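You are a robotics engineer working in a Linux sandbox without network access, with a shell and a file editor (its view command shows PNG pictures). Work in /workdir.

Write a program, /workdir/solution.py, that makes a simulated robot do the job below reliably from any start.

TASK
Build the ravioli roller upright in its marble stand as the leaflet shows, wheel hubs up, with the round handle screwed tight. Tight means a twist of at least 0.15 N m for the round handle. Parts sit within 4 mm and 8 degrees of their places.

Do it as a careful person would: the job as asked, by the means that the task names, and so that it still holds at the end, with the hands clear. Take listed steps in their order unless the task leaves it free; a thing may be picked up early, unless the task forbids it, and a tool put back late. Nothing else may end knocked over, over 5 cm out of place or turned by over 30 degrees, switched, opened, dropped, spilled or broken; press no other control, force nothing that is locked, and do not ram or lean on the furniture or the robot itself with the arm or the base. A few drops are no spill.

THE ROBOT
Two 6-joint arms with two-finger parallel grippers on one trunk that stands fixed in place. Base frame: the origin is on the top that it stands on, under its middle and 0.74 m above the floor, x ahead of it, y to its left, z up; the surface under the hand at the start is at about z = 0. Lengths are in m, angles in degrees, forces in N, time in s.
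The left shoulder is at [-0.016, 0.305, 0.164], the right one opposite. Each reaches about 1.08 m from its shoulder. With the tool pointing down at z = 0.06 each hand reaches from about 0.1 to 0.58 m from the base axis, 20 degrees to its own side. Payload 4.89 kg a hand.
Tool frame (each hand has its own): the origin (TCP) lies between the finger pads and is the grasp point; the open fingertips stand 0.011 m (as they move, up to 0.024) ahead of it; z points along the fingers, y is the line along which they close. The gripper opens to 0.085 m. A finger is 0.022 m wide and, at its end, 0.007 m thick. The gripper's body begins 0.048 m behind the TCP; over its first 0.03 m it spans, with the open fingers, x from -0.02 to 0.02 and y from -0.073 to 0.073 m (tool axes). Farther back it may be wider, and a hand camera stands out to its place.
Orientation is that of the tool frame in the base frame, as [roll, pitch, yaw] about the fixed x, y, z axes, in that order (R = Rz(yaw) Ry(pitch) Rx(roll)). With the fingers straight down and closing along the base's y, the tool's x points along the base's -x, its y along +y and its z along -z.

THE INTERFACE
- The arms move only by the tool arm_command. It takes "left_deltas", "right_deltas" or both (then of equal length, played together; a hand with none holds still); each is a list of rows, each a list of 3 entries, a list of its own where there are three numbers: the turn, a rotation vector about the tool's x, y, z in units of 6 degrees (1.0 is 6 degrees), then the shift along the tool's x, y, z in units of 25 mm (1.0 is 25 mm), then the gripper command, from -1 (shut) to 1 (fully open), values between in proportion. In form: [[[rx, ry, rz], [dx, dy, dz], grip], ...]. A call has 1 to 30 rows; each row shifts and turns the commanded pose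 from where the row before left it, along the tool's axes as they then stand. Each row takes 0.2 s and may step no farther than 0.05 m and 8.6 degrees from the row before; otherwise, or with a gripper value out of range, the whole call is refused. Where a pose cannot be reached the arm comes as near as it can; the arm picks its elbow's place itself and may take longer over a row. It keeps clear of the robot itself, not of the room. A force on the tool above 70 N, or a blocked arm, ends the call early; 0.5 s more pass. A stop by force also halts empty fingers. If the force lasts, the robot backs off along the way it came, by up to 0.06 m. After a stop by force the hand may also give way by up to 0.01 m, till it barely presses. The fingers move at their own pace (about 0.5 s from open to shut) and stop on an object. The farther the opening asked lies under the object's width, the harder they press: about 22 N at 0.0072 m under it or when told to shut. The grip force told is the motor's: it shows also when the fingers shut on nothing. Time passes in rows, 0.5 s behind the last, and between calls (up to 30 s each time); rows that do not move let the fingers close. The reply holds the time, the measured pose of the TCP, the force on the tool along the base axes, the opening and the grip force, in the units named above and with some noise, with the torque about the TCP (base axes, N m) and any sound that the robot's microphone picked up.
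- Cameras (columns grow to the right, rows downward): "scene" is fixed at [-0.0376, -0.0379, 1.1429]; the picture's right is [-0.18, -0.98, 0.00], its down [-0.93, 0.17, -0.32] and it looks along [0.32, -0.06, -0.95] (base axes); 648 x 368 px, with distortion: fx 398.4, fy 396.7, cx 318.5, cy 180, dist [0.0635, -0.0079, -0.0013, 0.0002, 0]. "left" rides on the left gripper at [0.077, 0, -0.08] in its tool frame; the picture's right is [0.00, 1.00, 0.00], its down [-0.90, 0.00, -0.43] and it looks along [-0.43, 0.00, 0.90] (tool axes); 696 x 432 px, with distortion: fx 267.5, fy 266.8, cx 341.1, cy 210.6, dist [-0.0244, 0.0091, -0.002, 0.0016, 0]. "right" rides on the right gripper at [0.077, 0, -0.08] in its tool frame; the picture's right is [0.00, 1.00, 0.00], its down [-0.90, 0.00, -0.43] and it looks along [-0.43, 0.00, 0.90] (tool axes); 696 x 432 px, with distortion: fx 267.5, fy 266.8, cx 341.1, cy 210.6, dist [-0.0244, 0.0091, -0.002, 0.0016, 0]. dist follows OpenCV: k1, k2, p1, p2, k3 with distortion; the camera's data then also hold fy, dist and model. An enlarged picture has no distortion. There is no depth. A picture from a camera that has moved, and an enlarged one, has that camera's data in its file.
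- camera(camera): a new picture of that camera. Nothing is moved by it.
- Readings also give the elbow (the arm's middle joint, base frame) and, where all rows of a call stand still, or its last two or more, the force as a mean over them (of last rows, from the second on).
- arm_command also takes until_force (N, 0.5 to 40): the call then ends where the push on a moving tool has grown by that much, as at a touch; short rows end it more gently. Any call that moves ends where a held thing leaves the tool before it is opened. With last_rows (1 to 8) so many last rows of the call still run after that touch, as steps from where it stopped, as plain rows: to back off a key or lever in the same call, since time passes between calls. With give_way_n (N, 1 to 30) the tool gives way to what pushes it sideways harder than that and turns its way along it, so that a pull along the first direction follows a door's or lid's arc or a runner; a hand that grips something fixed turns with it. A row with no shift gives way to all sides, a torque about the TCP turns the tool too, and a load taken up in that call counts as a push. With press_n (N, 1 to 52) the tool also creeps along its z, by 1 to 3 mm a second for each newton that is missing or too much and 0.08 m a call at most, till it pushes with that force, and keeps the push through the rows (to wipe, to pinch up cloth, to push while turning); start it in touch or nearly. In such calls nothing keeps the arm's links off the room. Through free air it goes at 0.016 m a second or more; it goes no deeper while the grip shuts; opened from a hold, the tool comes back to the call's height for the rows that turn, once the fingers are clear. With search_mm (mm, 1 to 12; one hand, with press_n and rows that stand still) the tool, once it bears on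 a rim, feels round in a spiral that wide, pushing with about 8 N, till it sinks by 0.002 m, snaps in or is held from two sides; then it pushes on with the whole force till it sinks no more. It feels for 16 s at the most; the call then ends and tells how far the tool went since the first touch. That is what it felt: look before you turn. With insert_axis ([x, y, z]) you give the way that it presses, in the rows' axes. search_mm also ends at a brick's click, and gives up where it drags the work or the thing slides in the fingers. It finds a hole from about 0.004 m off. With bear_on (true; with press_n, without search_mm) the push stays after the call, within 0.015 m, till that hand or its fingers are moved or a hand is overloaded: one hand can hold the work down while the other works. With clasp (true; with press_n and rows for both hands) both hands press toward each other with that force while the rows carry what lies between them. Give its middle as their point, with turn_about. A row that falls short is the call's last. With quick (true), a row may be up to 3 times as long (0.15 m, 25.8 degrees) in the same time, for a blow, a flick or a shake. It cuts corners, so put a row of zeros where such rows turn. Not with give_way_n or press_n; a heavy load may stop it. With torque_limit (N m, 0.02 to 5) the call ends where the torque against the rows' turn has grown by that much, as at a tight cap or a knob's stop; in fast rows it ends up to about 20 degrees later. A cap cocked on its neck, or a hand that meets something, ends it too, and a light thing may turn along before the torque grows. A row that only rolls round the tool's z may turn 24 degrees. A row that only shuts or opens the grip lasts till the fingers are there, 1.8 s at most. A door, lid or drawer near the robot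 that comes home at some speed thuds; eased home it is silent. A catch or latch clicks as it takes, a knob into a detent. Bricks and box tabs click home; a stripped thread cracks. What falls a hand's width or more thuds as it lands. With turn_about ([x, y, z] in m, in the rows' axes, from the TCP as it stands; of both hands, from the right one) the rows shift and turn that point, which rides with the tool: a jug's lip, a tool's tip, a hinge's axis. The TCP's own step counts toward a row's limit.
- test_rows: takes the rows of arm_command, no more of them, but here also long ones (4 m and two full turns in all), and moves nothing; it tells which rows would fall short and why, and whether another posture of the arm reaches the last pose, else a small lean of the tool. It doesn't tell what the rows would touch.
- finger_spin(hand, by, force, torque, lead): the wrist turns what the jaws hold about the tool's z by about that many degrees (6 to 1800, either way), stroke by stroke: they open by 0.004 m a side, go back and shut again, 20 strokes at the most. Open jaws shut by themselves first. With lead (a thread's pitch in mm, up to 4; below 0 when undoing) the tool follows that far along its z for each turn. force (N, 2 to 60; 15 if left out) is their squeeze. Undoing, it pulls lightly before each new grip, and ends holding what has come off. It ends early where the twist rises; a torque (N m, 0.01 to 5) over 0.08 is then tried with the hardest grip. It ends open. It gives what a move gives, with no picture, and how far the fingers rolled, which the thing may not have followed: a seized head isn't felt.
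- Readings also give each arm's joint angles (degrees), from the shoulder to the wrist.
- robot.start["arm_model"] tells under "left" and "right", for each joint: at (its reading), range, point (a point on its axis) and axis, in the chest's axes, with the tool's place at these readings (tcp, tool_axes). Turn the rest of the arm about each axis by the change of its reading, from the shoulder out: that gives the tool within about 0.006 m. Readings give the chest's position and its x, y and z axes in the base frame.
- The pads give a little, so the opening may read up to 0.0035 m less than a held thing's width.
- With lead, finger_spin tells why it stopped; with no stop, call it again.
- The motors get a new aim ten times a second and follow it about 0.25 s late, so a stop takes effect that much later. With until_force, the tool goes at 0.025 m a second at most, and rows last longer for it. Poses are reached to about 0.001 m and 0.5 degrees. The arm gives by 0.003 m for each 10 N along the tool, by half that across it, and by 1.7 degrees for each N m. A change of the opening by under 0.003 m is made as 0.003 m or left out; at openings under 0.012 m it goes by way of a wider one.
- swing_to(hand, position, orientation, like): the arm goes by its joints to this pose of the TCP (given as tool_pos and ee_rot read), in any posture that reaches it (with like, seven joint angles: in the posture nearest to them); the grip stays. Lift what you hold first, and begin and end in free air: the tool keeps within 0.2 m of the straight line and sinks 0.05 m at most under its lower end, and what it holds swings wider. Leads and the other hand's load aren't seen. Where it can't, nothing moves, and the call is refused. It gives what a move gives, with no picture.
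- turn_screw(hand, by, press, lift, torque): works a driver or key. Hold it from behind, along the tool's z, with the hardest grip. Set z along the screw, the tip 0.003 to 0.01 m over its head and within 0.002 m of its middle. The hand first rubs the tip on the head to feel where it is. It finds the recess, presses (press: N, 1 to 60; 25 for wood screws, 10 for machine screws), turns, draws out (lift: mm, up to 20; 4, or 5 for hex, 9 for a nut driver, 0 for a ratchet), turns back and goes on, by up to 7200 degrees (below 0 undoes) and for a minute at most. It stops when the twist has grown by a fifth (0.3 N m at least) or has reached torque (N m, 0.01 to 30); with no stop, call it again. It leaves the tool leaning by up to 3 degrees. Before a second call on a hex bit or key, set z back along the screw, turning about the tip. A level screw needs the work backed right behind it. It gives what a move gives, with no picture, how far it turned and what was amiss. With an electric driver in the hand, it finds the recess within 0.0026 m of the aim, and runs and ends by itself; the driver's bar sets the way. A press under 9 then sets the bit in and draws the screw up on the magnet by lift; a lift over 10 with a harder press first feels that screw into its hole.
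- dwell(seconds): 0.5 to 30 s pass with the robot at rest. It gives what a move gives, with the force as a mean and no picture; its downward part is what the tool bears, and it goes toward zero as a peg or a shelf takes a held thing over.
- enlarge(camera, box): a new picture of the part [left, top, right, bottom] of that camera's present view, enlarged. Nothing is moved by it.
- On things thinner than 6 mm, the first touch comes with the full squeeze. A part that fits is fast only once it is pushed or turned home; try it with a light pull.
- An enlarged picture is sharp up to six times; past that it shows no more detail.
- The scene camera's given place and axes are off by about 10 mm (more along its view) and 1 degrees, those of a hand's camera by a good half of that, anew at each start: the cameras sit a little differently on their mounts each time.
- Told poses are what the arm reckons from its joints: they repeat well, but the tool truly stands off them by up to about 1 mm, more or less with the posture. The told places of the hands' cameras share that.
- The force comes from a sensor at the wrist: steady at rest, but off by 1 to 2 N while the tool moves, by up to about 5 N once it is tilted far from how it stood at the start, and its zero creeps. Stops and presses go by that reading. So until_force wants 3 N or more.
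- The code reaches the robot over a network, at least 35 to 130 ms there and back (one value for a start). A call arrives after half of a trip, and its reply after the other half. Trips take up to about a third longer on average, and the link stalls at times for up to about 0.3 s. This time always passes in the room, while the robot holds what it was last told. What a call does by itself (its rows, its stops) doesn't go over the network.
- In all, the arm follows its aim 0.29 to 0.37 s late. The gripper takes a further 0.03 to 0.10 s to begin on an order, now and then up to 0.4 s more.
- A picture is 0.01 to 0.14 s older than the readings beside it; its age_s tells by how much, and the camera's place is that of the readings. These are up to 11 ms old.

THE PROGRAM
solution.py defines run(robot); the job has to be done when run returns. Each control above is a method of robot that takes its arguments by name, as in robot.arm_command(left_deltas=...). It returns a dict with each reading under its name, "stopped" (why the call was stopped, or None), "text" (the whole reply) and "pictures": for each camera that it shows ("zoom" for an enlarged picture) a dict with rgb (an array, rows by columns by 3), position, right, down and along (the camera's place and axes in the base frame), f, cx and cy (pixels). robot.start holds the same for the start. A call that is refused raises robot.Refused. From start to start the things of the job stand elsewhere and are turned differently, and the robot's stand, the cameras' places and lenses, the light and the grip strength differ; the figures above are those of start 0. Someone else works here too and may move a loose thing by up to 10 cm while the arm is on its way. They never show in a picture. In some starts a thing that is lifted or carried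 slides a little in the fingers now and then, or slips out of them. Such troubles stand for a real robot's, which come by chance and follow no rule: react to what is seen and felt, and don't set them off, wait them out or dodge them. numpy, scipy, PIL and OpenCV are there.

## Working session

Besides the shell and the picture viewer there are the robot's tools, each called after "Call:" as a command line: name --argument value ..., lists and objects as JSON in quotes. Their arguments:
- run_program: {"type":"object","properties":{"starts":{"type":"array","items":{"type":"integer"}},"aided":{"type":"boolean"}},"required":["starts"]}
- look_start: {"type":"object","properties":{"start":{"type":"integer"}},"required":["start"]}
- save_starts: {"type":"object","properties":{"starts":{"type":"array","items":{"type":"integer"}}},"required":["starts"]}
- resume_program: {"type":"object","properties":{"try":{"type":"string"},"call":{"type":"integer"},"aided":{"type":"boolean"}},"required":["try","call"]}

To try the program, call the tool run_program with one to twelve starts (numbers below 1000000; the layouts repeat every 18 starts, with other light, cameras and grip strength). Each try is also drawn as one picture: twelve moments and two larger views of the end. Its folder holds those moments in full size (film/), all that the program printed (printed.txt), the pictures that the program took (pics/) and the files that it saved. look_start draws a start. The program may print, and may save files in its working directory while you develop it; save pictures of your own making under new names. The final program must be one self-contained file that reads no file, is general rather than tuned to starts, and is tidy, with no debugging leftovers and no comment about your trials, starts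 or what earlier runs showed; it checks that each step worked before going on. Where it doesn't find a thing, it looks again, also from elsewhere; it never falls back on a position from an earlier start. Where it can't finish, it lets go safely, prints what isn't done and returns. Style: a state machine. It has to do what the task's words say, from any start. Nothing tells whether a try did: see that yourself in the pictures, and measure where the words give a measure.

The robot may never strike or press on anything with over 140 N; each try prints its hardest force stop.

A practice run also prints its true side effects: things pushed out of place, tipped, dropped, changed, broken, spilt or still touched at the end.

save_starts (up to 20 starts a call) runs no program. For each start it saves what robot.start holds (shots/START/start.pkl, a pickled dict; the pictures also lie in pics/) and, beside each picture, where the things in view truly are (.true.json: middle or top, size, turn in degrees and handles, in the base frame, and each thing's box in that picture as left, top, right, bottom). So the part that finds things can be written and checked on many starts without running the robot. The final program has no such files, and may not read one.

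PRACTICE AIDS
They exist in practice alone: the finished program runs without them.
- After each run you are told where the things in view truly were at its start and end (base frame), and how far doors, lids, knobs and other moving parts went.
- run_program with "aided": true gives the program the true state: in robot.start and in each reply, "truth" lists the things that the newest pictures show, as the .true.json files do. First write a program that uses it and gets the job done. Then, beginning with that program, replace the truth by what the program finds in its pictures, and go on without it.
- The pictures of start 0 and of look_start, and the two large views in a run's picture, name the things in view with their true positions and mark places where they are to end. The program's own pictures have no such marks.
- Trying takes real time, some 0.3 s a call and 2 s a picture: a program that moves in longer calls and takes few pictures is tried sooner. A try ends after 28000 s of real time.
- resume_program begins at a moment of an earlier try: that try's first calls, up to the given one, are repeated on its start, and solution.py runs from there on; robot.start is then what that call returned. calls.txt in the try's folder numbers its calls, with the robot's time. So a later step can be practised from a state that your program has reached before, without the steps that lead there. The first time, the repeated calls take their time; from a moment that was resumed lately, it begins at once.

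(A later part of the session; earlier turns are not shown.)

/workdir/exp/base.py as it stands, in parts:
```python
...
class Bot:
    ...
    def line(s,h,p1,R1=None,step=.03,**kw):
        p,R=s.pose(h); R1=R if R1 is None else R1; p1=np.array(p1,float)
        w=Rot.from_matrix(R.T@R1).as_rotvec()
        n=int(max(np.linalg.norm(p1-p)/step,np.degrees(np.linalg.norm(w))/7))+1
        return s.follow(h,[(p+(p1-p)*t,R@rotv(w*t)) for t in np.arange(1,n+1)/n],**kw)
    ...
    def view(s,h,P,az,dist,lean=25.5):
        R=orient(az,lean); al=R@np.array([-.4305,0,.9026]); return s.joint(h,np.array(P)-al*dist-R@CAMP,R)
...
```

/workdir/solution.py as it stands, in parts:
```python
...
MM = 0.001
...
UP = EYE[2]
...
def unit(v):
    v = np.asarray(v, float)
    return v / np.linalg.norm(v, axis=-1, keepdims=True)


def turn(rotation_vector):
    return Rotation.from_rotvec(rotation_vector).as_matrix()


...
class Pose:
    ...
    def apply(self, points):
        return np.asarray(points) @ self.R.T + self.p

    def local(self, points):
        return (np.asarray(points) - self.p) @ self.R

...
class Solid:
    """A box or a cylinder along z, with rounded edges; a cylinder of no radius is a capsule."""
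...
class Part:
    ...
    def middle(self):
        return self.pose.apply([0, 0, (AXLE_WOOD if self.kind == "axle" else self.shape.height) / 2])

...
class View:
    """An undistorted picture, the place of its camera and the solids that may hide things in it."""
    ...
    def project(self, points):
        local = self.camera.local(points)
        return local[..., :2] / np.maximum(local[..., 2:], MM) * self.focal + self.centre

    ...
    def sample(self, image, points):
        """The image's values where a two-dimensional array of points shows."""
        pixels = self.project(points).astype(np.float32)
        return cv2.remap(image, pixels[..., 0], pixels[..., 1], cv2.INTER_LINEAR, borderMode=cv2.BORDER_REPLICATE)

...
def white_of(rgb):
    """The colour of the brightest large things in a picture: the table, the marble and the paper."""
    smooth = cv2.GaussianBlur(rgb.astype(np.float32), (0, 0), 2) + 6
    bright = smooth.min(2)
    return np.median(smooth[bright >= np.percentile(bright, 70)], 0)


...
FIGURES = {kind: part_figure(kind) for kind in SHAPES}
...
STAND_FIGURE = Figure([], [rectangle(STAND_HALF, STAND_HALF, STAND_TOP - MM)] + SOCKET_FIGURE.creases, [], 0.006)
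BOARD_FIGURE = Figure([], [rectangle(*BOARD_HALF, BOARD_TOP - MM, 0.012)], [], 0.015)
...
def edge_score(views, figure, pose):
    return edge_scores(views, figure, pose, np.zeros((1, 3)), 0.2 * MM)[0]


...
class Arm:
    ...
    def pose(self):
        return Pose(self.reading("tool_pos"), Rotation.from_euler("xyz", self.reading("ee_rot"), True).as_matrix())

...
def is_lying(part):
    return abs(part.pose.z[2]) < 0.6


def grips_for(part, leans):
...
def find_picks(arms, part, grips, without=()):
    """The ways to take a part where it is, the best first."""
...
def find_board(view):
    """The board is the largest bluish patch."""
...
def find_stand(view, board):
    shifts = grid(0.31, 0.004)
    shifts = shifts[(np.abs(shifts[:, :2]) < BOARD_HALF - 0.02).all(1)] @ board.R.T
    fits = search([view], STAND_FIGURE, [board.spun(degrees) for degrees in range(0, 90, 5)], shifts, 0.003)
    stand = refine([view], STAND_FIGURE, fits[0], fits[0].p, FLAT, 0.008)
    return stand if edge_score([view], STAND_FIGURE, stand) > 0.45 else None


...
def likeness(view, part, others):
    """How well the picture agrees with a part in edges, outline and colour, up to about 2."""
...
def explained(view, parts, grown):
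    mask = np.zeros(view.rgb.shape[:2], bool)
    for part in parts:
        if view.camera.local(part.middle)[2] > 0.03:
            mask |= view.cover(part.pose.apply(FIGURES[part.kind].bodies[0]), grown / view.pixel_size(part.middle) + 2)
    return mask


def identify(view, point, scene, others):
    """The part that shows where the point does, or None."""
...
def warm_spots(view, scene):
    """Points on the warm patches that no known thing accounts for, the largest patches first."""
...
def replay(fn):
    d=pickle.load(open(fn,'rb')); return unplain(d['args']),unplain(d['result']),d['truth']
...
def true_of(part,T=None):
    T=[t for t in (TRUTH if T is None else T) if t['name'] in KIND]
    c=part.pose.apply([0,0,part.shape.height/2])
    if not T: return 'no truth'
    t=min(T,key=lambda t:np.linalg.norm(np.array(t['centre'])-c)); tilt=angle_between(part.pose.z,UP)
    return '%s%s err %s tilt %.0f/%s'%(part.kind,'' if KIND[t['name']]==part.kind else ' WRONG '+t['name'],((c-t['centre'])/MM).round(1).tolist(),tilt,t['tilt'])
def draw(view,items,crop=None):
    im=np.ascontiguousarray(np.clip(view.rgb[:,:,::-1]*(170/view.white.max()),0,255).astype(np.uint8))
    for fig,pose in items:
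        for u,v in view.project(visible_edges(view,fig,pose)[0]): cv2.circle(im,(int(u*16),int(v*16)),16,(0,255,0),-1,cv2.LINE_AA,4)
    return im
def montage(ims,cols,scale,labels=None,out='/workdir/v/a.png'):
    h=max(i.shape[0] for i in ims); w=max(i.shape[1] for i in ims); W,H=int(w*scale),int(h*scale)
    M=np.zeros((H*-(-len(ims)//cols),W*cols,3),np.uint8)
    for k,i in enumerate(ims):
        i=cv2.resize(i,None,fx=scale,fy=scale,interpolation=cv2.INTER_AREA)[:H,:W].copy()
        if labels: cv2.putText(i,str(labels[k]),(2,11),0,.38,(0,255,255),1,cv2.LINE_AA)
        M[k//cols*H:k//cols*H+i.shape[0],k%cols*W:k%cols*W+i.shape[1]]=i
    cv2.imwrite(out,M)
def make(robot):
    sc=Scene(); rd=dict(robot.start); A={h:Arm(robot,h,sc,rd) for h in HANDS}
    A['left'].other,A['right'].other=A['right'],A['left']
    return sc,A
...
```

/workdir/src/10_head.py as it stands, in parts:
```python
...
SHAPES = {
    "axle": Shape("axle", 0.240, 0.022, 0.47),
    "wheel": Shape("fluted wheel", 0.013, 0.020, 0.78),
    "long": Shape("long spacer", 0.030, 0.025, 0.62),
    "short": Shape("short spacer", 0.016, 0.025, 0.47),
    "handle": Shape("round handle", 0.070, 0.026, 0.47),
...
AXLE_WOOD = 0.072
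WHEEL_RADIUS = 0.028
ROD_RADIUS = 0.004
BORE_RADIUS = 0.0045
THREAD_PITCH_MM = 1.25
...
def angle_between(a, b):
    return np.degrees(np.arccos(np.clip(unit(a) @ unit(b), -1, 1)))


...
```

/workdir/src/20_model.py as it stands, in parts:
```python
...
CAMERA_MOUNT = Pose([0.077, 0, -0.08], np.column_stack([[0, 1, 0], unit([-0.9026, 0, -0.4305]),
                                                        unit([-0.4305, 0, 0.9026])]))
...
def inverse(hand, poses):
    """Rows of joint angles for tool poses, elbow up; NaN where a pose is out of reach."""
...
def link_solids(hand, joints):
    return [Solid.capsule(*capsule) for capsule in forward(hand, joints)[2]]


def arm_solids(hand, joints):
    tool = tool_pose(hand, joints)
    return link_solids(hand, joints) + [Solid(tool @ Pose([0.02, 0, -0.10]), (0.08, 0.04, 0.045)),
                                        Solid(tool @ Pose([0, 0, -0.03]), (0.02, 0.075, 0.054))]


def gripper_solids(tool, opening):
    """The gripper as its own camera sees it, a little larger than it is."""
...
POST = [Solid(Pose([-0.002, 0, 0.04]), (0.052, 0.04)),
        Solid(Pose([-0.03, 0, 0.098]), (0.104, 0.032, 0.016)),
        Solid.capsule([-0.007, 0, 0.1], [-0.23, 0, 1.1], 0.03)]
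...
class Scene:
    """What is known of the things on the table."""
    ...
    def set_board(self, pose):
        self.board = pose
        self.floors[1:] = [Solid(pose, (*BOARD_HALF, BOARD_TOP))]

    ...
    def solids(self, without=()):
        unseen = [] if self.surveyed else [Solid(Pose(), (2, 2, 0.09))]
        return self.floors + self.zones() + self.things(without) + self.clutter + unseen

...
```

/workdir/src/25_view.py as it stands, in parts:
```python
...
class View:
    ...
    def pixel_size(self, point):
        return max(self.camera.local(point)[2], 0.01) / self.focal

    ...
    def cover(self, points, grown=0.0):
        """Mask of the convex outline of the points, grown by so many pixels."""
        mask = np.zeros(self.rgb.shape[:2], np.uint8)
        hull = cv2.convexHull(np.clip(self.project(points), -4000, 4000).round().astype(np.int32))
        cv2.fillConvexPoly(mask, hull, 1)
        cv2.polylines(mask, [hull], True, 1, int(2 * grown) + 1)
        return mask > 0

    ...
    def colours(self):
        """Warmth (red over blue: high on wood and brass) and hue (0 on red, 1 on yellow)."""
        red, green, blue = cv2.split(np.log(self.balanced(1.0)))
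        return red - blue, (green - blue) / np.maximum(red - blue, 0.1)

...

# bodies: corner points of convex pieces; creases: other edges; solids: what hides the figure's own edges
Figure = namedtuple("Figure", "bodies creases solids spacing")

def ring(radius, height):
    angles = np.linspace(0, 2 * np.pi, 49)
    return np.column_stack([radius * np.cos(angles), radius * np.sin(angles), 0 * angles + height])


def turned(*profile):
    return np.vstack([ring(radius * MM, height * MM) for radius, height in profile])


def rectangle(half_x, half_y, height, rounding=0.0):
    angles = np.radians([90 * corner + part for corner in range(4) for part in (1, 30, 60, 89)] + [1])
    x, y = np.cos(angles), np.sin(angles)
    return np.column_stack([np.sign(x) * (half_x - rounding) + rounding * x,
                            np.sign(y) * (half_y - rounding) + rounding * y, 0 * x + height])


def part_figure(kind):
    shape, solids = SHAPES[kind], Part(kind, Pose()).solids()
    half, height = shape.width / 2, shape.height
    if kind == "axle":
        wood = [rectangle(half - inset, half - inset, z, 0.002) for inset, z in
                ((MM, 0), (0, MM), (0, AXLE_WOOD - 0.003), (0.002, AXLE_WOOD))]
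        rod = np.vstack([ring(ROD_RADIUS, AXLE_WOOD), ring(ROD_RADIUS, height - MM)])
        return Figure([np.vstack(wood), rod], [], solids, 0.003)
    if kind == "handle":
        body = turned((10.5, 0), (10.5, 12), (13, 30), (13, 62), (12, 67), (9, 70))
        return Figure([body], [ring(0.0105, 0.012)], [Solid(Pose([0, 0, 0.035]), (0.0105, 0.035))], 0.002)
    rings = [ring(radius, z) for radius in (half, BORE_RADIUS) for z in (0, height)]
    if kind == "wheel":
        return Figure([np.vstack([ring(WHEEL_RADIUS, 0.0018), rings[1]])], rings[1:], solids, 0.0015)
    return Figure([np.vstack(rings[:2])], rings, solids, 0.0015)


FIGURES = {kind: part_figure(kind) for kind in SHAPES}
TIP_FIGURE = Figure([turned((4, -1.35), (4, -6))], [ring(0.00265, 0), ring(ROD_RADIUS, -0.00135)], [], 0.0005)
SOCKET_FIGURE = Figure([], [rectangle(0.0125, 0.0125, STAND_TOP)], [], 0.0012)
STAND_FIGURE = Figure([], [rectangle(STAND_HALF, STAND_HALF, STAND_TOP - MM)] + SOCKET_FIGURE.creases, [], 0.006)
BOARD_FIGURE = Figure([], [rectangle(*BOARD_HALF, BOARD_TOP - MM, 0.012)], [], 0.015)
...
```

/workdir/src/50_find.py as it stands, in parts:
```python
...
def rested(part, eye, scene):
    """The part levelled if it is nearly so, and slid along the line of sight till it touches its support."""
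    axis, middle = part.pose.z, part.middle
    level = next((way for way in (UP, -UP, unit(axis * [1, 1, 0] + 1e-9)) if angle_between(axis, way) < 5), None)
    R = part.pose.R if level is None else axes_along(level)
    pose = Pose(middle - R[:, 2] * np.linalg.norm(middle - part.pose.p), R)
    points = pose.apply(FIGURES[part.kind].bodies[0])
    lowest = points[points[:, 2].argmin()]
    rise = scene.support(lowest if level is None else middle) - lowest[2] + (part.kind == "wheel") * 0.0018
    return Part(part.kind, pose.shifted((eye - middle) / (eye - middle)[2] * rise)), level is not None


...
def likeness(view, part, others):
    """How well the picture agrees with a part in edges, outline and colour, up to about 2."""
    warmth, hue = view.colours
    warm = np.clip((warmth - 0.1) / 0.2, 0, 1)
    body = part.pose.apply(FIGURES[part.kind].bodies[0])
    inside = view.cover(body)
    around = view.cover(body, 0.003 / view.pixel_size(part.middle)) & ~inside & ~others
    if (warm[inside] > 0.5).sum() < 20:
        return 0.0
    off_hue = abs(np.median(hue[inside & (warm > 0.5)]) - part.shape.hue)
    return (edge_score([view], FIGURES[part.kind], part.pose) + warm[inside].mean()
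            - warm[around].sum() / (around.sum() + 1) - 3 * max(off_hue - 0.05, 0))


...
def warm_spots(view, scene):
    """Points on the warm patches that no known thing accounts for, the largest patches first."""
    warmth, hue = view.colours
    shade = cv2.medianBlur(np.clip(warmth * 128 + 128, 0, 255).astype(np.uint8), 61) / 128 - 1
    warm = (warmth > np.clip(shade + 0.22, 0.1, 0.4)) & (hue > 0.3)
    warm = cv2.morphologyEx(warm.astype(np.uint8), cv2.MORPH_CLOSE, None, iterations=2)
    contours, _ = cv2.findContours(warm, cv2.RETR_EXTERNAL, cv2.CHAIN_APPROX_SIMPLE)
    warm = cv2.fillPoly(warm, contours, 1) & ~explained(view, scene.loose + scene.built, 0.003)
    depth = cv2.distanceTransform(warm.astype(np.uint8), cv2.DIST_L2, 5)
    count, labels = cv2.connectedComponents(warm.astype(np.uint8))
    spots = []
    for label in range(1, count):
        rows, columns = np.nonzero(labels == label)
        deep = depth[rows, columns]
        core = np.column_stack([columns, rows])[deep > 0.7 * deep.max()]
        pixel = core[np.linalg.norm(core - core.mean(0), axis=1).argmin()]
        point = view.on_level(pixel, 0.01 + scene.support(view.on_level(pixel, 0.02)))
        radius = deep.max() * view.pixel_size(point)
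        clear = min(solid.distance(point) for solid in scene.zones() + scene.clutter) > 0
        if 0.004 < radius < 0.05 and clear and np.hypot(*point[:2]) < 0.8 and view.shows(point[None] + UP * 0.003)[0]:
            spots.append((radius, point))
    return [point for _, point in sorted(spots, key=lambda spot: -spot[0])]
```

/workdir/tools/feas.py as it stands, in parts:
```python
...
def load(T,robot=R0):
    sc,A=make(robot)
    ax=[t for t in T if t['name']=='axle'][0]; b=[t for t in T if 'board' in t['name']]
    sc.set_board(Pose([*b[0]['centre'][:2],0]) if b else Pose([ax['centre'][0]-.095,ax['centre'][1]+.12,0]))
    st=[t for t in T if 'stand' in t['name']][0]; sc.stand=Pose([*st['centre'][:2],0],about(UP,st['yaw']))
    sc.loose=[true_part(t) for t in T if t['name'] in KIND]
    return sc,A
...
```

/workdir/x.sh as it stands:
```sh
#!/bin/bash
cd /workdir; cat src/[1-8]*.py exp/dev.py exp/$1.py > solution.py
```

Call:
run_program --starts '[29]' --aided true

```text
start 29: the program crashed; ended at 4 s after 4 calls; force stops 0; side effects: none; picture: runs/014_start29/film.png
truly, at the start (base frame, m): marble stand middle [0.195, 0.05, 0.032], turned -90.0 degrees; axle middle [0.35, -0.07, 0.023], turned 83.0 degrees; fluted wheel middle [0.01, 0.187, 0.007], turned 152.0 degrees; long spacer middle [0.084, -0.044, 0.015], turned -116.0 degrees; short spacer middle [0.062, 0.075, 0.008], turned 49.0 degrees; fluted wheel middle [0.231, 0.218, 0.019], turned -56.0 degrees; short spacer middle [0.425, -0.077, 0.012], turned -85.0 degrees; fluted wheel middle [0.23, 0.304, 0.019], turned -39.0 degrees; long spacer middle [0.191, -0.157, 0.027], turned 126.0 degrees; fluted wheel middle [0.327, 0.099, 0.019], turned -100.0 degrees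; round handle middle [0.074, -0.183, 0.013], turned -170.0 degrees; ravioli roller leaflet middle [0.53, 0.3, 0.133], turned -90.0 degrees; green t-shirt middle [0.533, -0.091, 0.032], its own corners (two of the hem, then the upper outer ends) [[0.454, -0.095, 0.001], [0.526, -0.087, 0.001], [0.582, -0.189, 0.001], [0.478, -0.014, 0.001]], the middle of its top edge [0.617, -0.113, 0.005], 21% lying open; red tea towel middle [0.36, -0.473, 0.02], its own corners [[0.469, -0.397, 0.001], [0.416, -0.496, 0.001], [0.413, -0.508, 0.013], [0.273, -0.435, 0.006]], 22% lying open
truly, at the end (base frame, m): marble stand middle [0.195, 0.05, 0.032], turned -90.0 degrees; axle middle [0.35, -0.07, 0.023], turned 83.0 degrees; fluted wheel middle [0.01, 0.187, 0.007], turned 152.0 degrees; long spacer middle [0.084, -0.044, 0.015], turned -116.0 degrees; short spacer middle [0.062, 0.075, 0.008], turned 49.0 degrees; fluted wheel middle [0.231, 0.218, 0.019], turned -56.0 degrees; short spacer middle [0.425, -0.077, 0.012], turned -85.0 degrees; fluted wheel middle [0.23, 0.304, 0.019], turned -39.0 degrees; long spacer middle [0.191, -0.157, 0.027], turned 126.0 degrees; fluted wheel middle [0.327, 0.099, 0.019], turned -100.0 degrees; round handle middle [0.074, -0.183, 0.013], turned -170.0 degrees; ravioli roller leaflet middle [0.53, 0.3, 0.133], turned -90.0 degrees; green t-shirt middle [0.533, -0.091, 0.032], its own corners (two of the hem, then the upper outer ends) [[0.454, -0.095, 0.001], [0.526, -0.087, 0.001], [0.582, -0.189, 0.001], [0.478, -0.014, 0.001]], the middle of its top edge [0.617, -0.113, 0.005], 21% lying open
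Traceback (most recent call last):
  File "solution.py", line 1248, in run
    a.travel(inverse('left',[looking_down([.42,.1],.5,180)])[0]); a.command_still(); v=a.look(); a.white=v.white=white_of(v.rgb)
    ~~~~~~~~^^^^^^^^^^^^^^^^^^^^^^^^^^^^^^^^^^^^^^^^^^^^^^^^^^^^
  File "solution.py", line 833, in travel
    self.other.park()
    ~~~~~~~~~~~~~~~^^
  File "solution.py", line 838, in park
    self.run_path(PARKED, self.obstacles(other_parked=False))
    ~~~~~~~~~~~~~^^^^^^^^^^^^^^^^^^^^^^^^^^^^^^^^^^^^^^^^^^^^
  File "solution.py", line 843, in run_path
    raise Setback(f"no free path for the {self.hand} arm")
<run_path>.Setback: no free path for the right arm
```

```bash
cd /workdir && sed -i 's/Solid(Pose(), (2, 2, 0.09))/Solid(Pose(), (2, 2, 0.08))/' src/20_model.py && ./x.sh e9 && cat > tools/fake0.py <<'E'
# kinematic stand-in that serves stored pictures, to catch plain errors before a real run
import sys,pickle,numpy as np,os
sys.path.insert(0,'/workdir'); os.makedirs('/tmp/fk',exist_ok=True); os.chdir('/tmp/fk')
import solution as S
class Fake:
    def __init__(s,n): s.start=pickle.load(open(f'/workdir/shots/{n}/start.pkl','rb')); s.r=dict(s.start)
    def arm_command(s,**k):
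        for h in S.HANDS:
            if h+'_deltas' in k:
                P=S.Pose(s.r[h+'_tool_pos'],S.Rotation.from_euler('xyz',s.r[h+'_ee_rot'],True).as_matrix())
                for r,d,g in k[h+'_deltas']: P=P@S.Pose(np.array(d)*.025,S.turn(np.radians(np.array(r)*6)))
                q=S.inverse(h,[P])[0]; s.r[h+'_tool_pos']=P.p; s.r[h+'_ee_rot']=S.Rotation.from_matrix(P.R).as_euler('xyz',True); s.r[h+'_joint angles']=np.insert(q,2,0)
        return dict(s.r,stopped=None)
    def enlarge(s,camera,box):
        import cv2; p=dict(s.start['pictures'][camera]); p['rgb']=cv2.imread('/workdir/runs/006_start11/p00_left0.png')[:,:,::-1].copy(); return dict(pictures=dict(zoom=p))
S.run(Fake(11))
E
python3 - <<'E'
import pickle
L=pickle.load(open('/workdir/runs/006_start11/log.pkl','rb')); print(L[0]['tool'])
E
cat > /tmp/t1.py <<'E'
import sys; sys.path.insert(0,'/workdir')
from solution import *
for run in ('006_start11','006_start8'):
  L=pickle.load(open(f'/workdir/runs/{run}/log.pkl','rb')); ims=[]; lab=[]
  for i,l in enumerate(L):
    rgb=cv2.imread(f'/workdir/runs/{run}/p{i:02d}_{l["tag"]}.png')[:,:,::-1].copy()
    K=np.array([[l['f'],0,l['cx']],[0,l['fy'],l['cy']],[0,0,1]]); K2=K.copy(); K2[1,1]=l['f']
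    l['rgb']=cv2.undistort(rgb,K,np.array(l['dist']),None,K2); tool=Pose(*l['tool'])
    oh='right' if l['hand']=='left' else 'left'
    v=View(l,tool,CAMERA_MOUNT,white_of(rgb),gripper_solids(tool,.085)+link_solids(l['hand'],l['joints'])+arm_solids(oh,l['ojoints'])+POST)
    t=time.time(); b=find_board(v); sc=Scene(); sc.set_board(b); sc.stand=find_stand(v,b); print(b.p.round(3),sc.stand.p.round(3),edge_score([v],BOARD_FIGURE,b).round(2),edge_score([v],STAND_FIGURE,sc.stand).round(2),time.time()-t)
    sp=warm_spots(v,sc); items=[(BOARD_FIGURE,b),(STAND_FIGURE,sc.stand)]
    if i==0:
      for P in sp:
        t=time.time(); p=identify(v,P,sc,[]); print(true_of(p,l['truth']) if p else None,round(time.time()-t,1))
        if p: items.append((FIGURES[p.kind],p.pose))
    im=draw(v,items)
    for P in sp: cv2.circle(im,tuple(v.project(P).astype(int)),3,(0,0,255),-1)
    ims.append(im)
montage(ims,2,1)
E
python3 /tmp/t1.py
```

```text
(array([0.4557, 0.1602, 0.3938]), array([[-0.90107153, -0.00121999, -0.43366878],
       [-0.00314535,  0.99998813,  0.0037222 ],
       [ 0.43365908,  0.00471801, -0.90106467]]))
[ 0.254  0.051 -0.   ] [ 0.197  0.055 -0.   ] 0.63 0.71 0.911876916885376
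wheel err [4.8, 1.0, -0.5] tilt 0/0 1.0
wheel err [7.7, 1.2, 6.9] tilt 16/0 1.2
wheel err [1.0, 1.7, -0.5] tilt 0/0 1.0
wheel err [5.1, 3.0, -2.7] tilt 18/25 0.9
handle err [5.1, 11.1, 3.7] tilt 99/90 1.0
axle err [-2.3, 0.0, -0.0] tilt 90/90 1.0
long err [-1.0, 5.7, -0.0] tilt 0/0 1.0
short err [-0.8, 0.9, -0.4] tilt 24/90 1.0
long err [3.2, 6.4, -0.0] tilt 0/0 1.1
short err [4.9, 5.1, -0.0] tilt 0/0 1.0
None 1.1
[ 0.259  0.049 -0.   ] [ 0.198  0.05  -0.   ] 0.77 0.79 0.7668883800506592
[ 0.247  0.038 -0.   ] [ 0.189  0.042 -0.   ] 0.63 0.7 0.7851474285125732
[ 0.248  0.047 -0.   ] [ 0.186  0.043 -0.   ] 0.59 0.84 0.7762601375579834
[ 0.355  0.056 -0.   ] [ 0.296  0.052 -0.   ] 0.63 0.8 0.7170577049255371
wheel err [1.6, -0.7, -0.5] tilt 0/0 1.0
wheel err [4.8, -0.6, -0.5] tilt 0/0 0.9
wheel err [-0.7, -3.9, 3.4] tilt 5/0 1.3
wheel err [1.4, -10.9, 11.6] tilt 30/0 1.2
wheel err [1.4, 4.4, -0.5] tilt 0/0 1.1
long err [-6.0, 0.3, -0.0] tilt 0/0 1.0
handle err [-3.8, 1.9, -0.0] tilt 90/90 1.1
axle err [-4.5, -2.1, -0.0] tilt 90/90 1.3
long err [-0.3, 5.9, -0.0] tilt 0/0 1.1
short err [0.8, 4.6, -0.0] tilt 0/0 1.1
short err [-1.0, 4.4, 2.9] tilt 24/0 1.1Traceback (most recent call last):
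  File "/tmp/t1.py", line 11, in <module>
    t=time.time(); b=find_board(v); sc=Scene(); sc.set_board(b); sc.stand=find_stand(v,b); print(b.p.round(3),sc.stand.p.round(3),edge_score([v],BOARD_FIGURE,b).round(2),edge_score([v],STAND_FIGURE,sc.stand).round(2),time.time()-t)
                                                ~~~~~~~~~~~~^^^
  File "/workdir/solution.py", line 328, in set_board
    self.floors[1:] = [Solid(pose, (*BOARD_HALF, BOARD_TOP))]
                       ~~~~~^^^^^^^^^^^^^^^^^^^^^^^^^^^^^^^^
  File "/workdir/solution.py", line 220, in __init__
    self.reach = np.abs(pose.R) @ extent + rounding
                        ^^^^^^
AttributeError: 'NoneType' object has no attribute 'R'
```

Call:
run_program --starts '[29]' --aided true

```text
start 29: the program ran to its end; ended at 185 s after 112 calls; force stops 0; side effects: none; picture: runs/015_start29/film.png
truly, at the start (base frame, m): marble stand middle [0.195, 0.05, 0.032], turned -90.0 degrees; axle middle [0.35, -0.07, 0.023], turned 83.0 degrees; fluted wheel middle [0.01, 0.187, 0.007], turned 152.0 degrees; long spacer middle [0.084, -0.044, 0.015], turned -116.0 degrees; short spacer middle [0.062, 0.075, 0.008], turned 49.0 degrees; fluted wheel middle [0.231, 0.218, 0.019], turned -56.0 degrees; short spacer middle [0.425, -0.077, 0.012], turned -85.0 degrees; fluted wheel middle [0.23, 0.304, 0.019], turned -39.0 degrees; long spacer middle [0.191, -0.157, 0.027], turned 126.0 degrees; fluted wheel middle [0.327, 0.099, 0.019], turned -100.0 degrees; round handle middle [0.074, -0.183, 0.013], turned -170.0 degrees; ravioli roller leaflet middle [0.53, 0.3, 0.133], turned -90.0 degrees; green t-shirt middle [0.533, -0.091, 0.032], its own corners (two of the hem, then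 the upper outer ends) [[0.454, -0.095, 0.001], [0.526, -0.087, 0.001], [0.582, -0.189, 0.001], [0.478, -0.014, 0.001]], the middle of its top edge [0.617, -0.113, 0.005], 21% lying open; red tea towel middle [0.36, -0.473, 0.02], its own corners [[0.469, -0.397, 0.001], [0.416, -0.496, 0.001], [0.413, -0.508, 0.013], [0.273, -0.435, 0.006]], 22% lying open
truly, at the end (base frame, m): marble stand middle [0.195, 0.05, 0.032], turned -90.0 degrees; axle middle [0.35, -0.07, 0.023], turned 83.0 degrees; fluted wheel middle [0.01, 0.187, 0.007], turned 152.0 degrees; long spacer middle [0.084, -0.044, 0.015], turned -116.0 degrees; fluted wheel middle [0.101, 0.31, 0.018], turned -24.0 degrees; short spacer middle [0.062, 0.075, 0.008], turned 49.0 degrees; fluted wheel middle [0.231, 0.218, 0.019], turned -56.0 degrees; short spacer middle [0.425, -0.077, 0.012], turned -85.0 degrees; fluted wheel middle [0.23, 0.304, 0.019], turned -39.0 degrees; long spacer middle [0.191, -0.157, 0.027], turned 126.0 degrees; fluted wheel middle [0.327, 0.099, 0.019], turned -100.0 degrees; round handle middle [0.074, -0.183, 0.013], turned -170.0 degrees; ravioli roller board middle [0.255, 0.05, 0.012], turned -90.0 degrees
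stand [-0.0072 -0.0035] -0.0928839508386261
board [-0.0105 -0.0083] -0.3
left 6 [ 4.4  5.3 -7.1] [-0.49  0.13 -0.43] stand [-6.3  0.2] -0.0
right 6 [ 5.1  1.3 -0.9] [ 0.37  0.03 -0.3 ] stand [ 0.1 -0.1] -0.1
right wheel err [1.2, -0.7, -0.5] tilt 0/0
right wheel err [2.0, -1.8, -0.5] tilt 0/0
right wheel err [2.6, -1.7, -0.4] tilt 25/25
right handle err [1.4, -0.1, -0.0] tilt 90/90
right ('none', array([0.248, 0.211, 0.022]))
right long err [1.1, -0.2, 0.0] tilt 0/0
right long err [1.6, -0.3, -0.0] tilt 0/0
right axle err [1.0, -0.5, -0.0] tilt 90/90
right short err [1.6, -0.6, 0.5] tilt 90/90
right short err [1.9, -0.7, -0.0] tilt 0/0
right ('none', array([ 0.358, -0.154,  0.022]))
right wheel err [0.5, -0.5, -0.5] tilt 0/0
right wheel err [1.4, -0.6, -0.5] tilt 0/0
left ('none', array([ 0.415, -0.104,  0.01 ]))
left ('none', array([ 0.346, -0.152,  0.022]))
close right wheel err [0.1, -0.1, -0.5] tilt 0/0
close left wheel err [0.6, -0.3, -0.5] tilt 0/0
close right wheel err [0.3, -0.1, 0.1] tilt 25/25
no pick handle
close right long err [-0.1, -0.1, 0.0] tilt 0/0
no pick long
close right axle err [-0.2, -0.0, -0.0] tilt 90/90
no pick short
close right short err [0.5, -1.1, -1.9] tilt 6/0
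close left wheel err [0.3, 0.2, -0.5] tilt 0/0
close left wheel err [0.7, -0.5, -0.5] tilt 0/0
```

```bash
cd /workdir && cat > tools/ov.py <<'E'
# overlays of recorded identify calls: ov.py cols scale [redo] files...
import sys; sys.path.insert(0,'/workdir')
from solution import *
cols,scale=int(sys.argv[1]),float(sys.argv[2]); fs=sys.argv[3:]; redo=fs[0]=='redo'; fs=fs[redo:]
ims=[];lab=[]
for f in fs:
    a,r,T=replay(f)
    if redo: r=identify(*a)
    v=a[0]; ims.append(draw(v,[(FIGURES[r.kind],r.pose)] if r else []))
    lab.append(f.split('/')[-1][:3]+' '+(true_of(r,T)+' e%.2f L%.2f'%(edge_score([v],FIGURES[r.kind],r.pose),likeness(v,r,explained(v,a[3],MM))) if r else 'none'))
montage(ims,cols,scale,lab)
E
ls runs/015_start29/rec | tr '\n' ' '; python3 tools/ov.py 4 .55 $(ls runs/015_start29/rec/*identify* | sed -n '3,10p;14p;16p;18,22p')
```

```text
001_find_board.pkl 002_find_stand.pkl 003_fit_mount.pkl 004_fit_mount.pkl 005_warm_spots.pkl 006_identify.pkl 007_identify.pkl 008_identify.pkl 009_identify.pkl 010_identify.pkl 011_identify.pkl 012_identify.pkl 013_identify.pkl 014_identify.pkl 015_identify.pkl 016_identify.pkl 017_warm_spots.pkl 018_identify.pkl 019_identify.pkl 020_warm_spots.pkl 021_identify.pkl 022_warm_spots.pkl 023_identify.pkl 024_identify.pkl 025_identify.pkl 026_identify.pkl 027_identify.pkl 028_identify.pkl 029_identify.pkl 030_identify.pkl 031_identify.pkl 
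```

View /workdir/v/a.png

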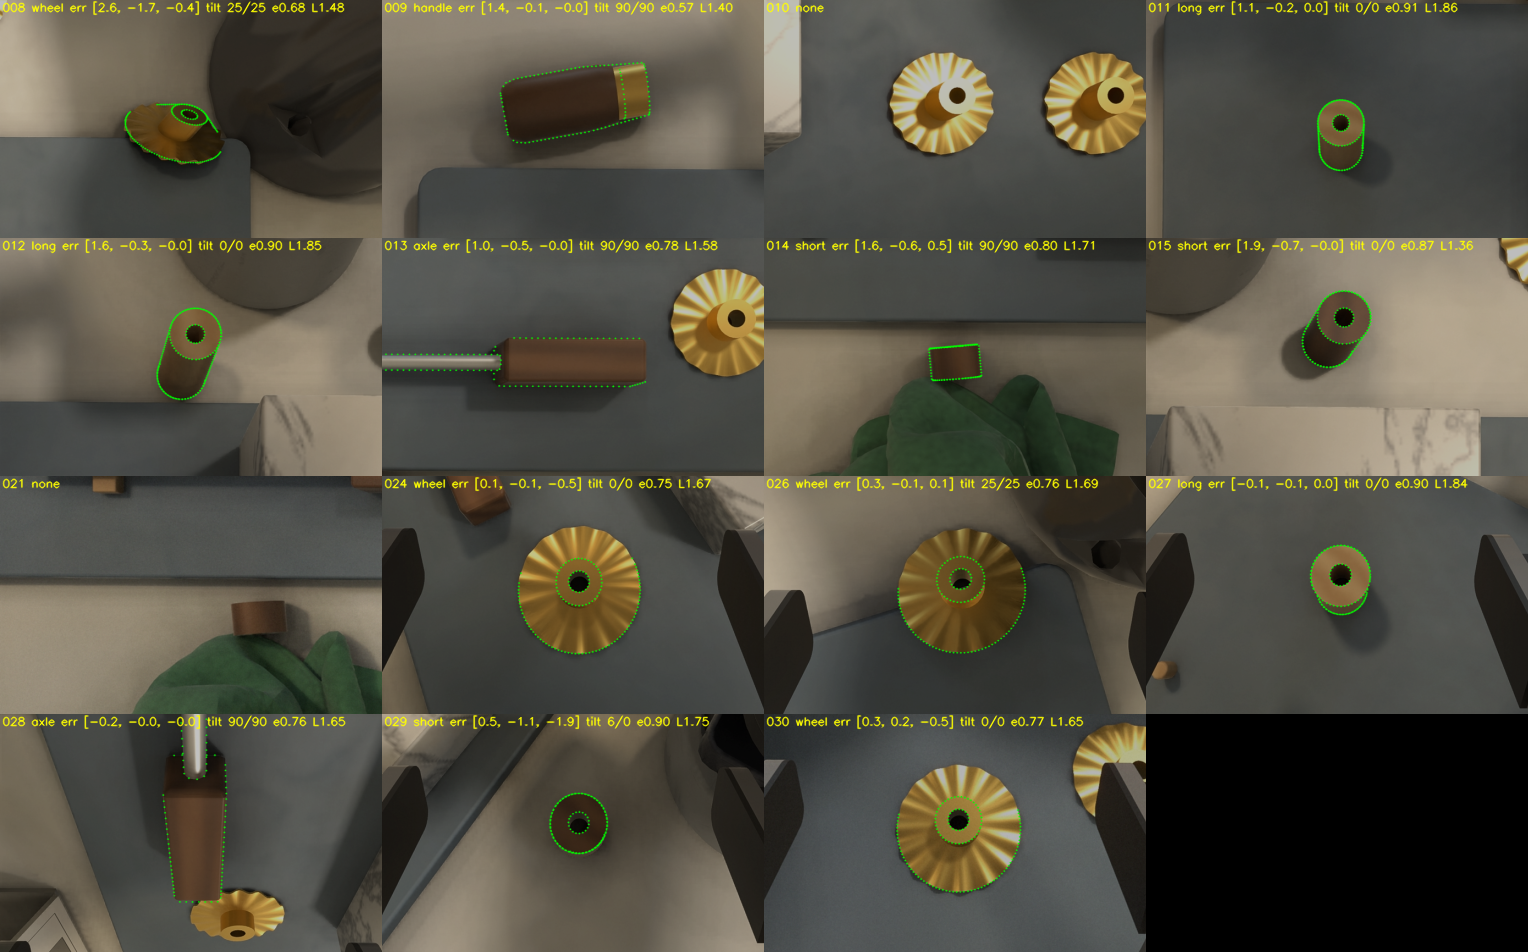

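```bash
cd /workdir && cat > /tmp/t2.py <<'E'
import sys; sys.path.insert(0,'/workdir')
from solution import *
ims=[]
for f,z0,z1 in (('009',-.005,.08),('013',-.005,.08),('028',-.005,.08)):
    a,r,T=replay(f'/workdir/runs/015_start29/rec/{f}_identify.pkl'); v=a[0]
    e=r.pose.local(v.camera.p); side=unit(np.cross(UP,e))
    zz,yy=np.meshgrid(np.arange(z0,z1,.0001),np.arange(-.017,.017,.0001))
    P=zz[...,None]*UP+yy[...,None]*side
    if f=='028': P=P+np.array([.011*np.sign(e[0]),0,0])*(abs(e[0])>abs(e[1]))+np.array([0,.011*np.sign(e[1]),0])*(abs(e[0])<abs(e[1]))
    im=np.clip(v.sample(v.rgb,r.pose.apply(P))[:,:,::-1]*1.7,0,255).astype(np.uint8).copy()
    for z in range(0,80,5): cv2.line(im,(50+z*10,165),(50+z*10,175+10*(z%10==0)),(0,255,0)); cv2.line(im,(50+z*10,0),(50+z*10,30),(0,255,0))
    for y in (-13,-11,11,13): im[170+y*10,::6]=(255,255,0)
    ims.append(im); print(f,(e/MM).round())
montage(ims,1,1)
E
python3 /tmp/t2.py
```

```text
009 [ 487. -345.   71.]
013 [477. -70. 205.]
028 [114.   4. 173.]
```

View /workdir/v/a.png

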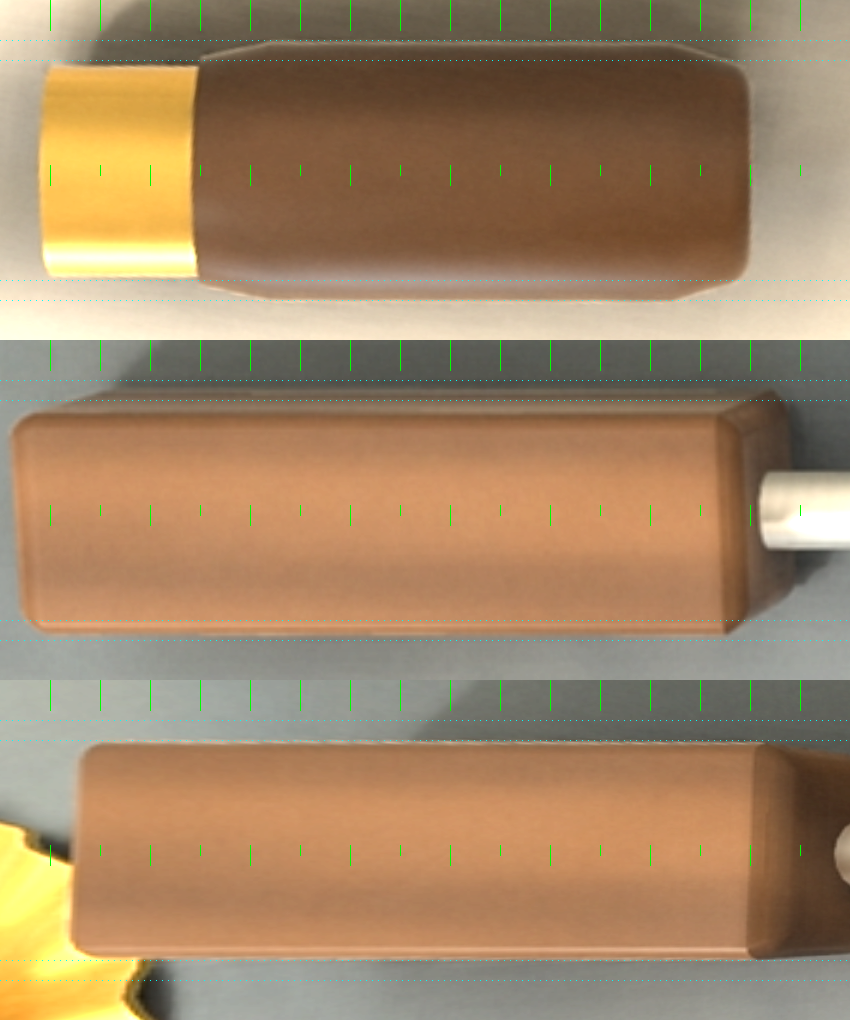

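```bash
cd /workdir && cat > /tmp/t3.py <<'E'
import sys,glob; sys.path.insert(0,'/workdir')
from solution import *
ims=[]
for f in ('005_warm_spots','020_warm_spots','015_identify','021_identify','010_identify','029_identify'):
    a,r,T=replay(f'/workdir/runs/015_start29/rec/{f}.pkl'); v=a[0]; w,h=v.colours; print(f,v.white.round(),np.percentile(w,[5,25,50,75,90,99]).round(2))
    ims+=[draw(v,[]),cv2.applyColorMap(np.clip((w+.5)/1.5*255,0,255).astype(np.uint8),cv2.COLORMAP_TURBO)]
montage(ims,4,.55)
E
python3 /tmp/t3.py
```

```text
005_warm_spots [228. 207. 174.] [-0.25 -0.09 -0.04  0.02  0.18  0.53]
020_warm_spots [230. 217. 194.] [-0.22 -0.06 -0.    0.03  0.1   0.55]
015_identify [228. 207. 174.] [-0.1  -0.06 -0.05 -0.04 -0.02  0.4 ]
021_identify [230. 217. 194.] [-0.19 -0.16 -0.13  0.05  0.08  0.49]
010_identify [228. 207. 174.] [-0.27 -0.25 -0.24 -0.21  0.5   1.69]
029_identify [223. 206. 180.] [-0.22 -0.02  0.01  0.03  0.06  0.54]
```

View /workdir/v/a.png

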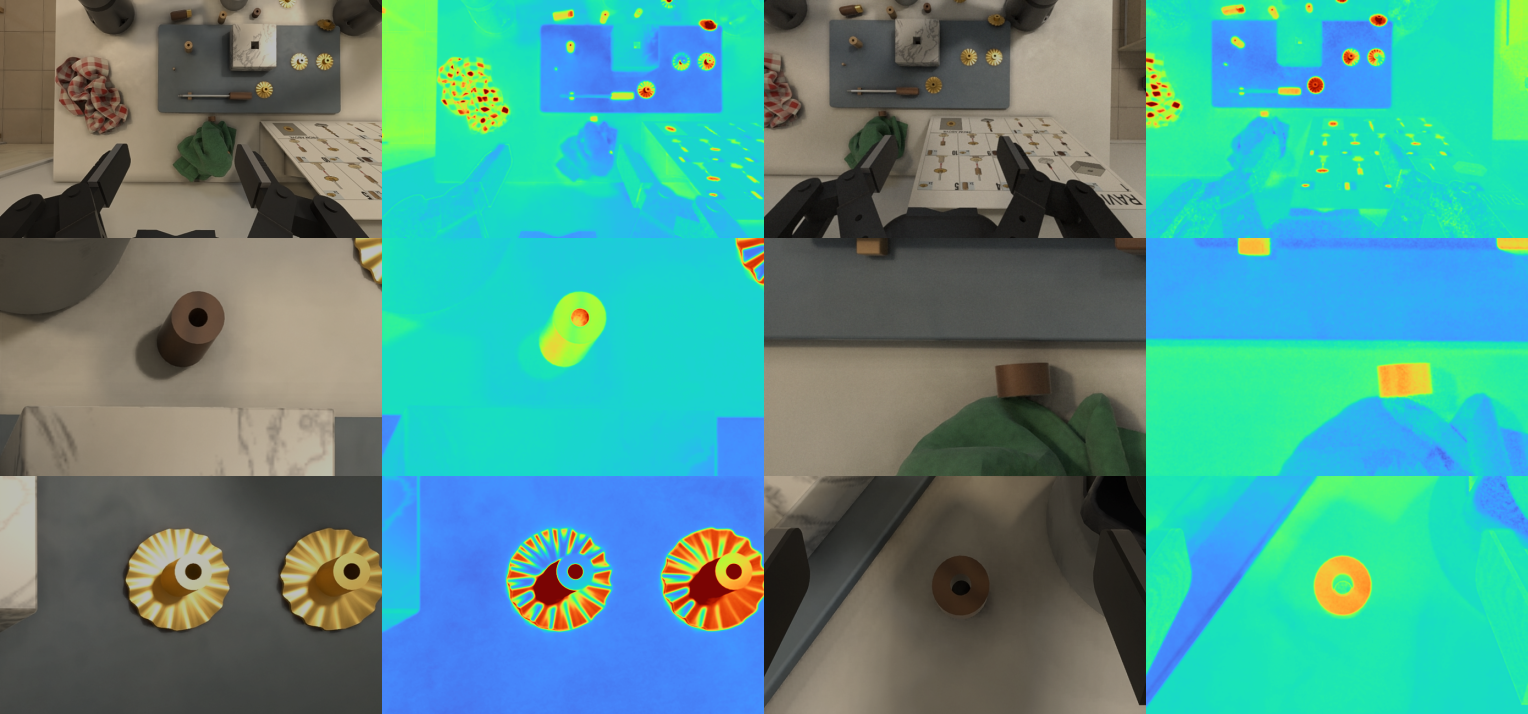

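```bash
cd /workdir && python3 - <<'E'
s=open('src/25_view.py').read()
a=s.index("# bodies: corner points"); b=s.index("def ring(")
s=s[:a]+'''# bodies: corner points of convex pieces; creases: other edges; solids: what hides the figure's own edges;
# spacing: how far apart the edges are sampled; bulk: corner points of all that is wood or brass
Figure = namedtuple("Figure", "bodies creases solids spacing bulk", defaults=[None])


'''+s[b:]
a=s.index("def part_figure"); b=s.index("FIGURES = ")
s=s[:a]+'''def part_figure(kind):
    def solid(low, high, *across):
        return Solid(Pose([0, 0, (low + high) / 2 * MM]), np.array([*across, (high - low) / 2]) * MM)

    if kind == "axle":
        wood = np.vstack([rectangle(half, half, z, MM) for half, z in
                          ((0.009, 0), (0.011, 0.002), (0.011, AXLE_WOOD - 0.002), (0.009, AXLE_WOOD))])
        return Figure([wood, turned((4, 72), (4, 239))], [], [solid(1, 71, 10.5, 10.5), solid(71, 239, 4)], 0.003, wood)
    if kind == "handle":
        bodies = [turned((10.5, 0), (10.5, 15)), turned((11, 15), (12.9, 22), (12.9, 62.5), (10.5, 68.5), (9, 70))]
        return Figure(bodies, [], [solid(0, 68.5, 10.5), solid(22, 62.5, 12.9)], 0.002, np.vstack(bodies))
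    half, height = SHAPES[kind].width / 2, SHAPES[kind].height
    rings = [ring(radius, z) for radius in (half, BORE_RADIUS) for z in (0, height)]
    core = solid(0, height / MM, half / MM)
    if kind == "wheel":
        rim = ring(WHEEL_RADIUS, RIM_HEIGHT)
        return Figure([], [rim, *rings[1:]], [core, solid(1.3, 2.3, 26)], 0.0015, np.vstack([rim, rings[1]]))
    return Figure([np.vstack(rings[:2])], rings, [core], 0.0015, np.vstack(rings[:2]))


'''+s[b:]
open('src/25_view.py','w').write(s)
s=open('src/10_head.py').read()
s=s.replace("WHEEL_RADIUS = 0.028\n","WHEEL_RADIUS = 0.028\nRIM_HEIGHT = 0.0018\n")
open('src/10_head.py','w').write(s)
s=open('src/50_find.py').read()
s=s.replace(".bodies[0]",".bulk").replace('(part.kind == "wheel") * 0.0018','(part.kind == "wheel") * RIM_HEIGHT')
s=s.replace('''    level = next((way for way in (UP, -UP, unit(axis * [1, 1, 0] + 1e-9)) if angle_between(axis, way) < 5), None)
''','''    levels = ((UP, 5 if part.kind == "wheel" else 25), (-UP, 5), (unit(axis * [1, 1, 0] + 1e-9), 5))
    level = next((way for way, play in levels if angle_between(axis, way) < play), None)
''')
s=s.replace('''    warm = np.clip((warmth - 0.1) / 0.2, 0, 1)
''','''    warm = np.clip((warmth - np.clip(np.percentile(warmth[::4, ::4], 70), -0.12, 0.15) - 0.08) / 0.14, 0, 1)
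    closed = cv2.morphologyEx(warm, cv2.MORPH_CLOSE, None, iterations=int(0.003 / view.pixel_size(part.middle)) + 1)
''').replace("+ warm[inside].mean()","+ closed[inside].mean()").replace("np.clip(shade + 0.22, 0.1, 0.4)","np.clip(shade + 0.22, 0.16, 0.4)")
open('src/50_find.py','w').write(s)
E
./x.sh e9; cat > tools/reid.py <<'E'
# re-run recorded identify calls and print the margins between kinds
import sys; sys.path.insert(0,'/workdir')
import solution as S
from solution import *
L=[]; f0=S.likeness
def lk(v,p,o):
    r=f0(v,p,o); L.append((r,p)); return r
S.likeness=lk
for f in sys.argv[1:]:
    a,r0,T=replay(f); L.clear(); t=time.process_time(); r=identify(*a); t=time.process_time()-t
    L.sort(key=lambda x:-x[0]); b=L[0][1]; other=next(((s,p) for s,p in L if p.kind!=b.kind or abs(p.pose.z@b.pose.z)<.9 or (p.kind=='handle' and p.pose.z@b.pose.z<0)),(0,b))
    print(f.split('/')[-3][-8:],f.split('/')[-1][:3],true_of(r,T) if r else 'none','d%.2f'%np.linalg.norm(a[0].camera.p-a[1]),'L%.2f'%L[0][0],'next %s %.2f'%(other[1].kind,other[0]),'hue %.2f'%np.median(a[0].colours[1][a[0].cover(b.pose.apply(FIGURES[b.kind].bulk))&(a[0].colours[0]>.2)]),'%.1fs'%t)
E
python3 tools/reid.py runs/015_start29/rec/*identify* 2>&1 | cut -c9-
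cat > /tmp/t4.py <<'E'
import sys,glob; sys.path.insert(0,'/workdir')
from solution import *
a,r,T=replay('/workdir/runs/015_start29/rec/031_identify.pkl'); sc=a[2]
class R: start=pickle.load(open('/workdir/shots/11/start.pkl','rb'))
_,A=make(R)
for x in A.values(): x.scene=sc
for p in sc.loose:
    if p.kind in('handle','long','short'):
        print(p.kind,p.middle.round(3),p.pose.z.round(2),[(l,len(find_picks(list(A.values()),p,grips_for(p,(l,))))) for l in ((45,53,62,70,80,90,100,110,120,130) if is_lying(p) else (-45,-30,-15,0,15,30,45,53,62))])
E
python3 /tmp/t4.py
```

```text
 006 wheel err [1.2, -0.7, -0.5] tilt 0/0 d0.55 L1.59 next long 0.26 hue 0.80 2.4s
 007 wheel err [3.3, -4.9, 2.9] tilt 0/0 d0.68 L1.61 next long 0.37 hue 0.80 2.3s
 008 wheel err [2.5, -1.6, -0.5] tilt 24/25 d0.73 L1.43 next long 0.46 hue 0.76 2.5s
 009 handle err [1.2, -0.2, -0.1] tilt 90/90 d0.60 L1.65 next handle 1.28 hue 0.44 2.2s
 010 wheel err [1.5, -1.2, -0.5] tilt 0/0 d0.63 L1.40 next long 0.51 hue 0.80 2.4s
 011 long err [1.1, -0.2, 0.0] tilt 0/0 d0.53 L1.89 next long 1.20 hue 0.62 2.5s
 012 long err [1.6, -0.3, -0.0] tilt 0/0 d0.61 L1.85 next long 1.58 hue 0.62 2.6s
 013 axle err [1.4, -0.5, -0.0] tilt 90/90 d0.51 L1.64 next handle 1.28 hue 0.41 2.2s
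 014 short err [1.6, -0.6, 0.5] tilt 90/90 d0.50 L1.74 next short 0.80 hue 0.47 2.2s
 015 short err [1.9, -0.7, -0.0] tilt 0/0 d0.65 L1.58 next short 1.33 hue 0.35 2.8s
 016 none d0.48 L0.56 next long 0.49 hue 0.59 2.4s
 018 wheel err [0.5, -0.4, -0.5] tilt 0/0 d0.49 L1.65 next wheel 1.51 hue 0.79 2.6s
 019 wheel err [1.3, -0.6, -0.5] tilt 0/0 d0.54 L1.58 next long 0.36 hue 0.79 2.6s
 021 none d0.57 L0.55 next handle 0.51 hue 0.48 2.6s
 023 none d0.50 L0.46 next long 0.44 hue 0.59 2.6s
 024 wheel err [0.1, -0.2, -0.5] tilt 0/0 d0.19 L1.69 next wheel 1.30 hue 0.76 2.4s
 025 wheel err [0.6, -0.3, -0.5] tilt 0/0 d0.20 L1.72 next wheel 1.31 hue 0.78 2.5s
 026 wheel err [0.2, -0.1, 0.4] tilt 25/25 d0.19 L1.75 next wheel 1.56 hue 0.77 2.3s
 027 long err [-0.1, -0.1, 0.0] tilt 0/0 d0.19 L1.85 next long 0.92 hue 0.62 2.1s
 028 axle err [-0.1, 0.1, -0.0] tilt 90/90 d0.18 L1.70 next handle 1.02 hue 0.45 2.3s
 029 short err [-0.1, -0.2, -0.0] tilt 0/0 d0.19 L1.75 next short 0.91 hue 0.50 2.4s
 030 wheel err [0.3, 0.3, -0.5] tilt 0/0 d0.20 L1.65 next wheel 1.30 hue 0.78 2.3s
 031 wheel err [0.7, -0.4, -0.5] tilt 0/0 d0.20 L1.68 next wheel 1.21 hue 0.77 2.3s
handle [ 0.075 -0.183  0.013] [ 0.18 -0.98 -0.  ] [(45, 0), (53, 0), (62, 0), (70, 0), (80, 0), (90, 0), (100, 0), (110, 0), (120, 0), (130, 0)]
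long [ 0.192 -0.157  0.027] [-0.  0.  1.] [(-45, 32), (-30, 66), (-15, 78), (0, 88), (15, 84), (30, 73), (45, 60), (53, 55), (62, 38)]
long [ 0.086 -0.044  0.015] [0. 0. 1.] [(-45, 0), (-30, 0), (-15, 0), (0, 0), (15, 0), (30, 2), (45, 0), (53, 0), (62, 0)]
short [ 0.427 -0.078  0.012] [1.   0.09 0.  ] [(45, 0), (53, 0), (62, 0), (70, 0), (80, 0), (90, 0), (100, 0), (110, 0), (120, 0), (130, 0)]
short [0.064 0.074 0.008] [-0.  0.  1.] [(-45, 0), (-30, 9), (-15, 13), (0, 0), (15, 0), (30, 21), (45, 5), (53, 5), (62, 0)]
```

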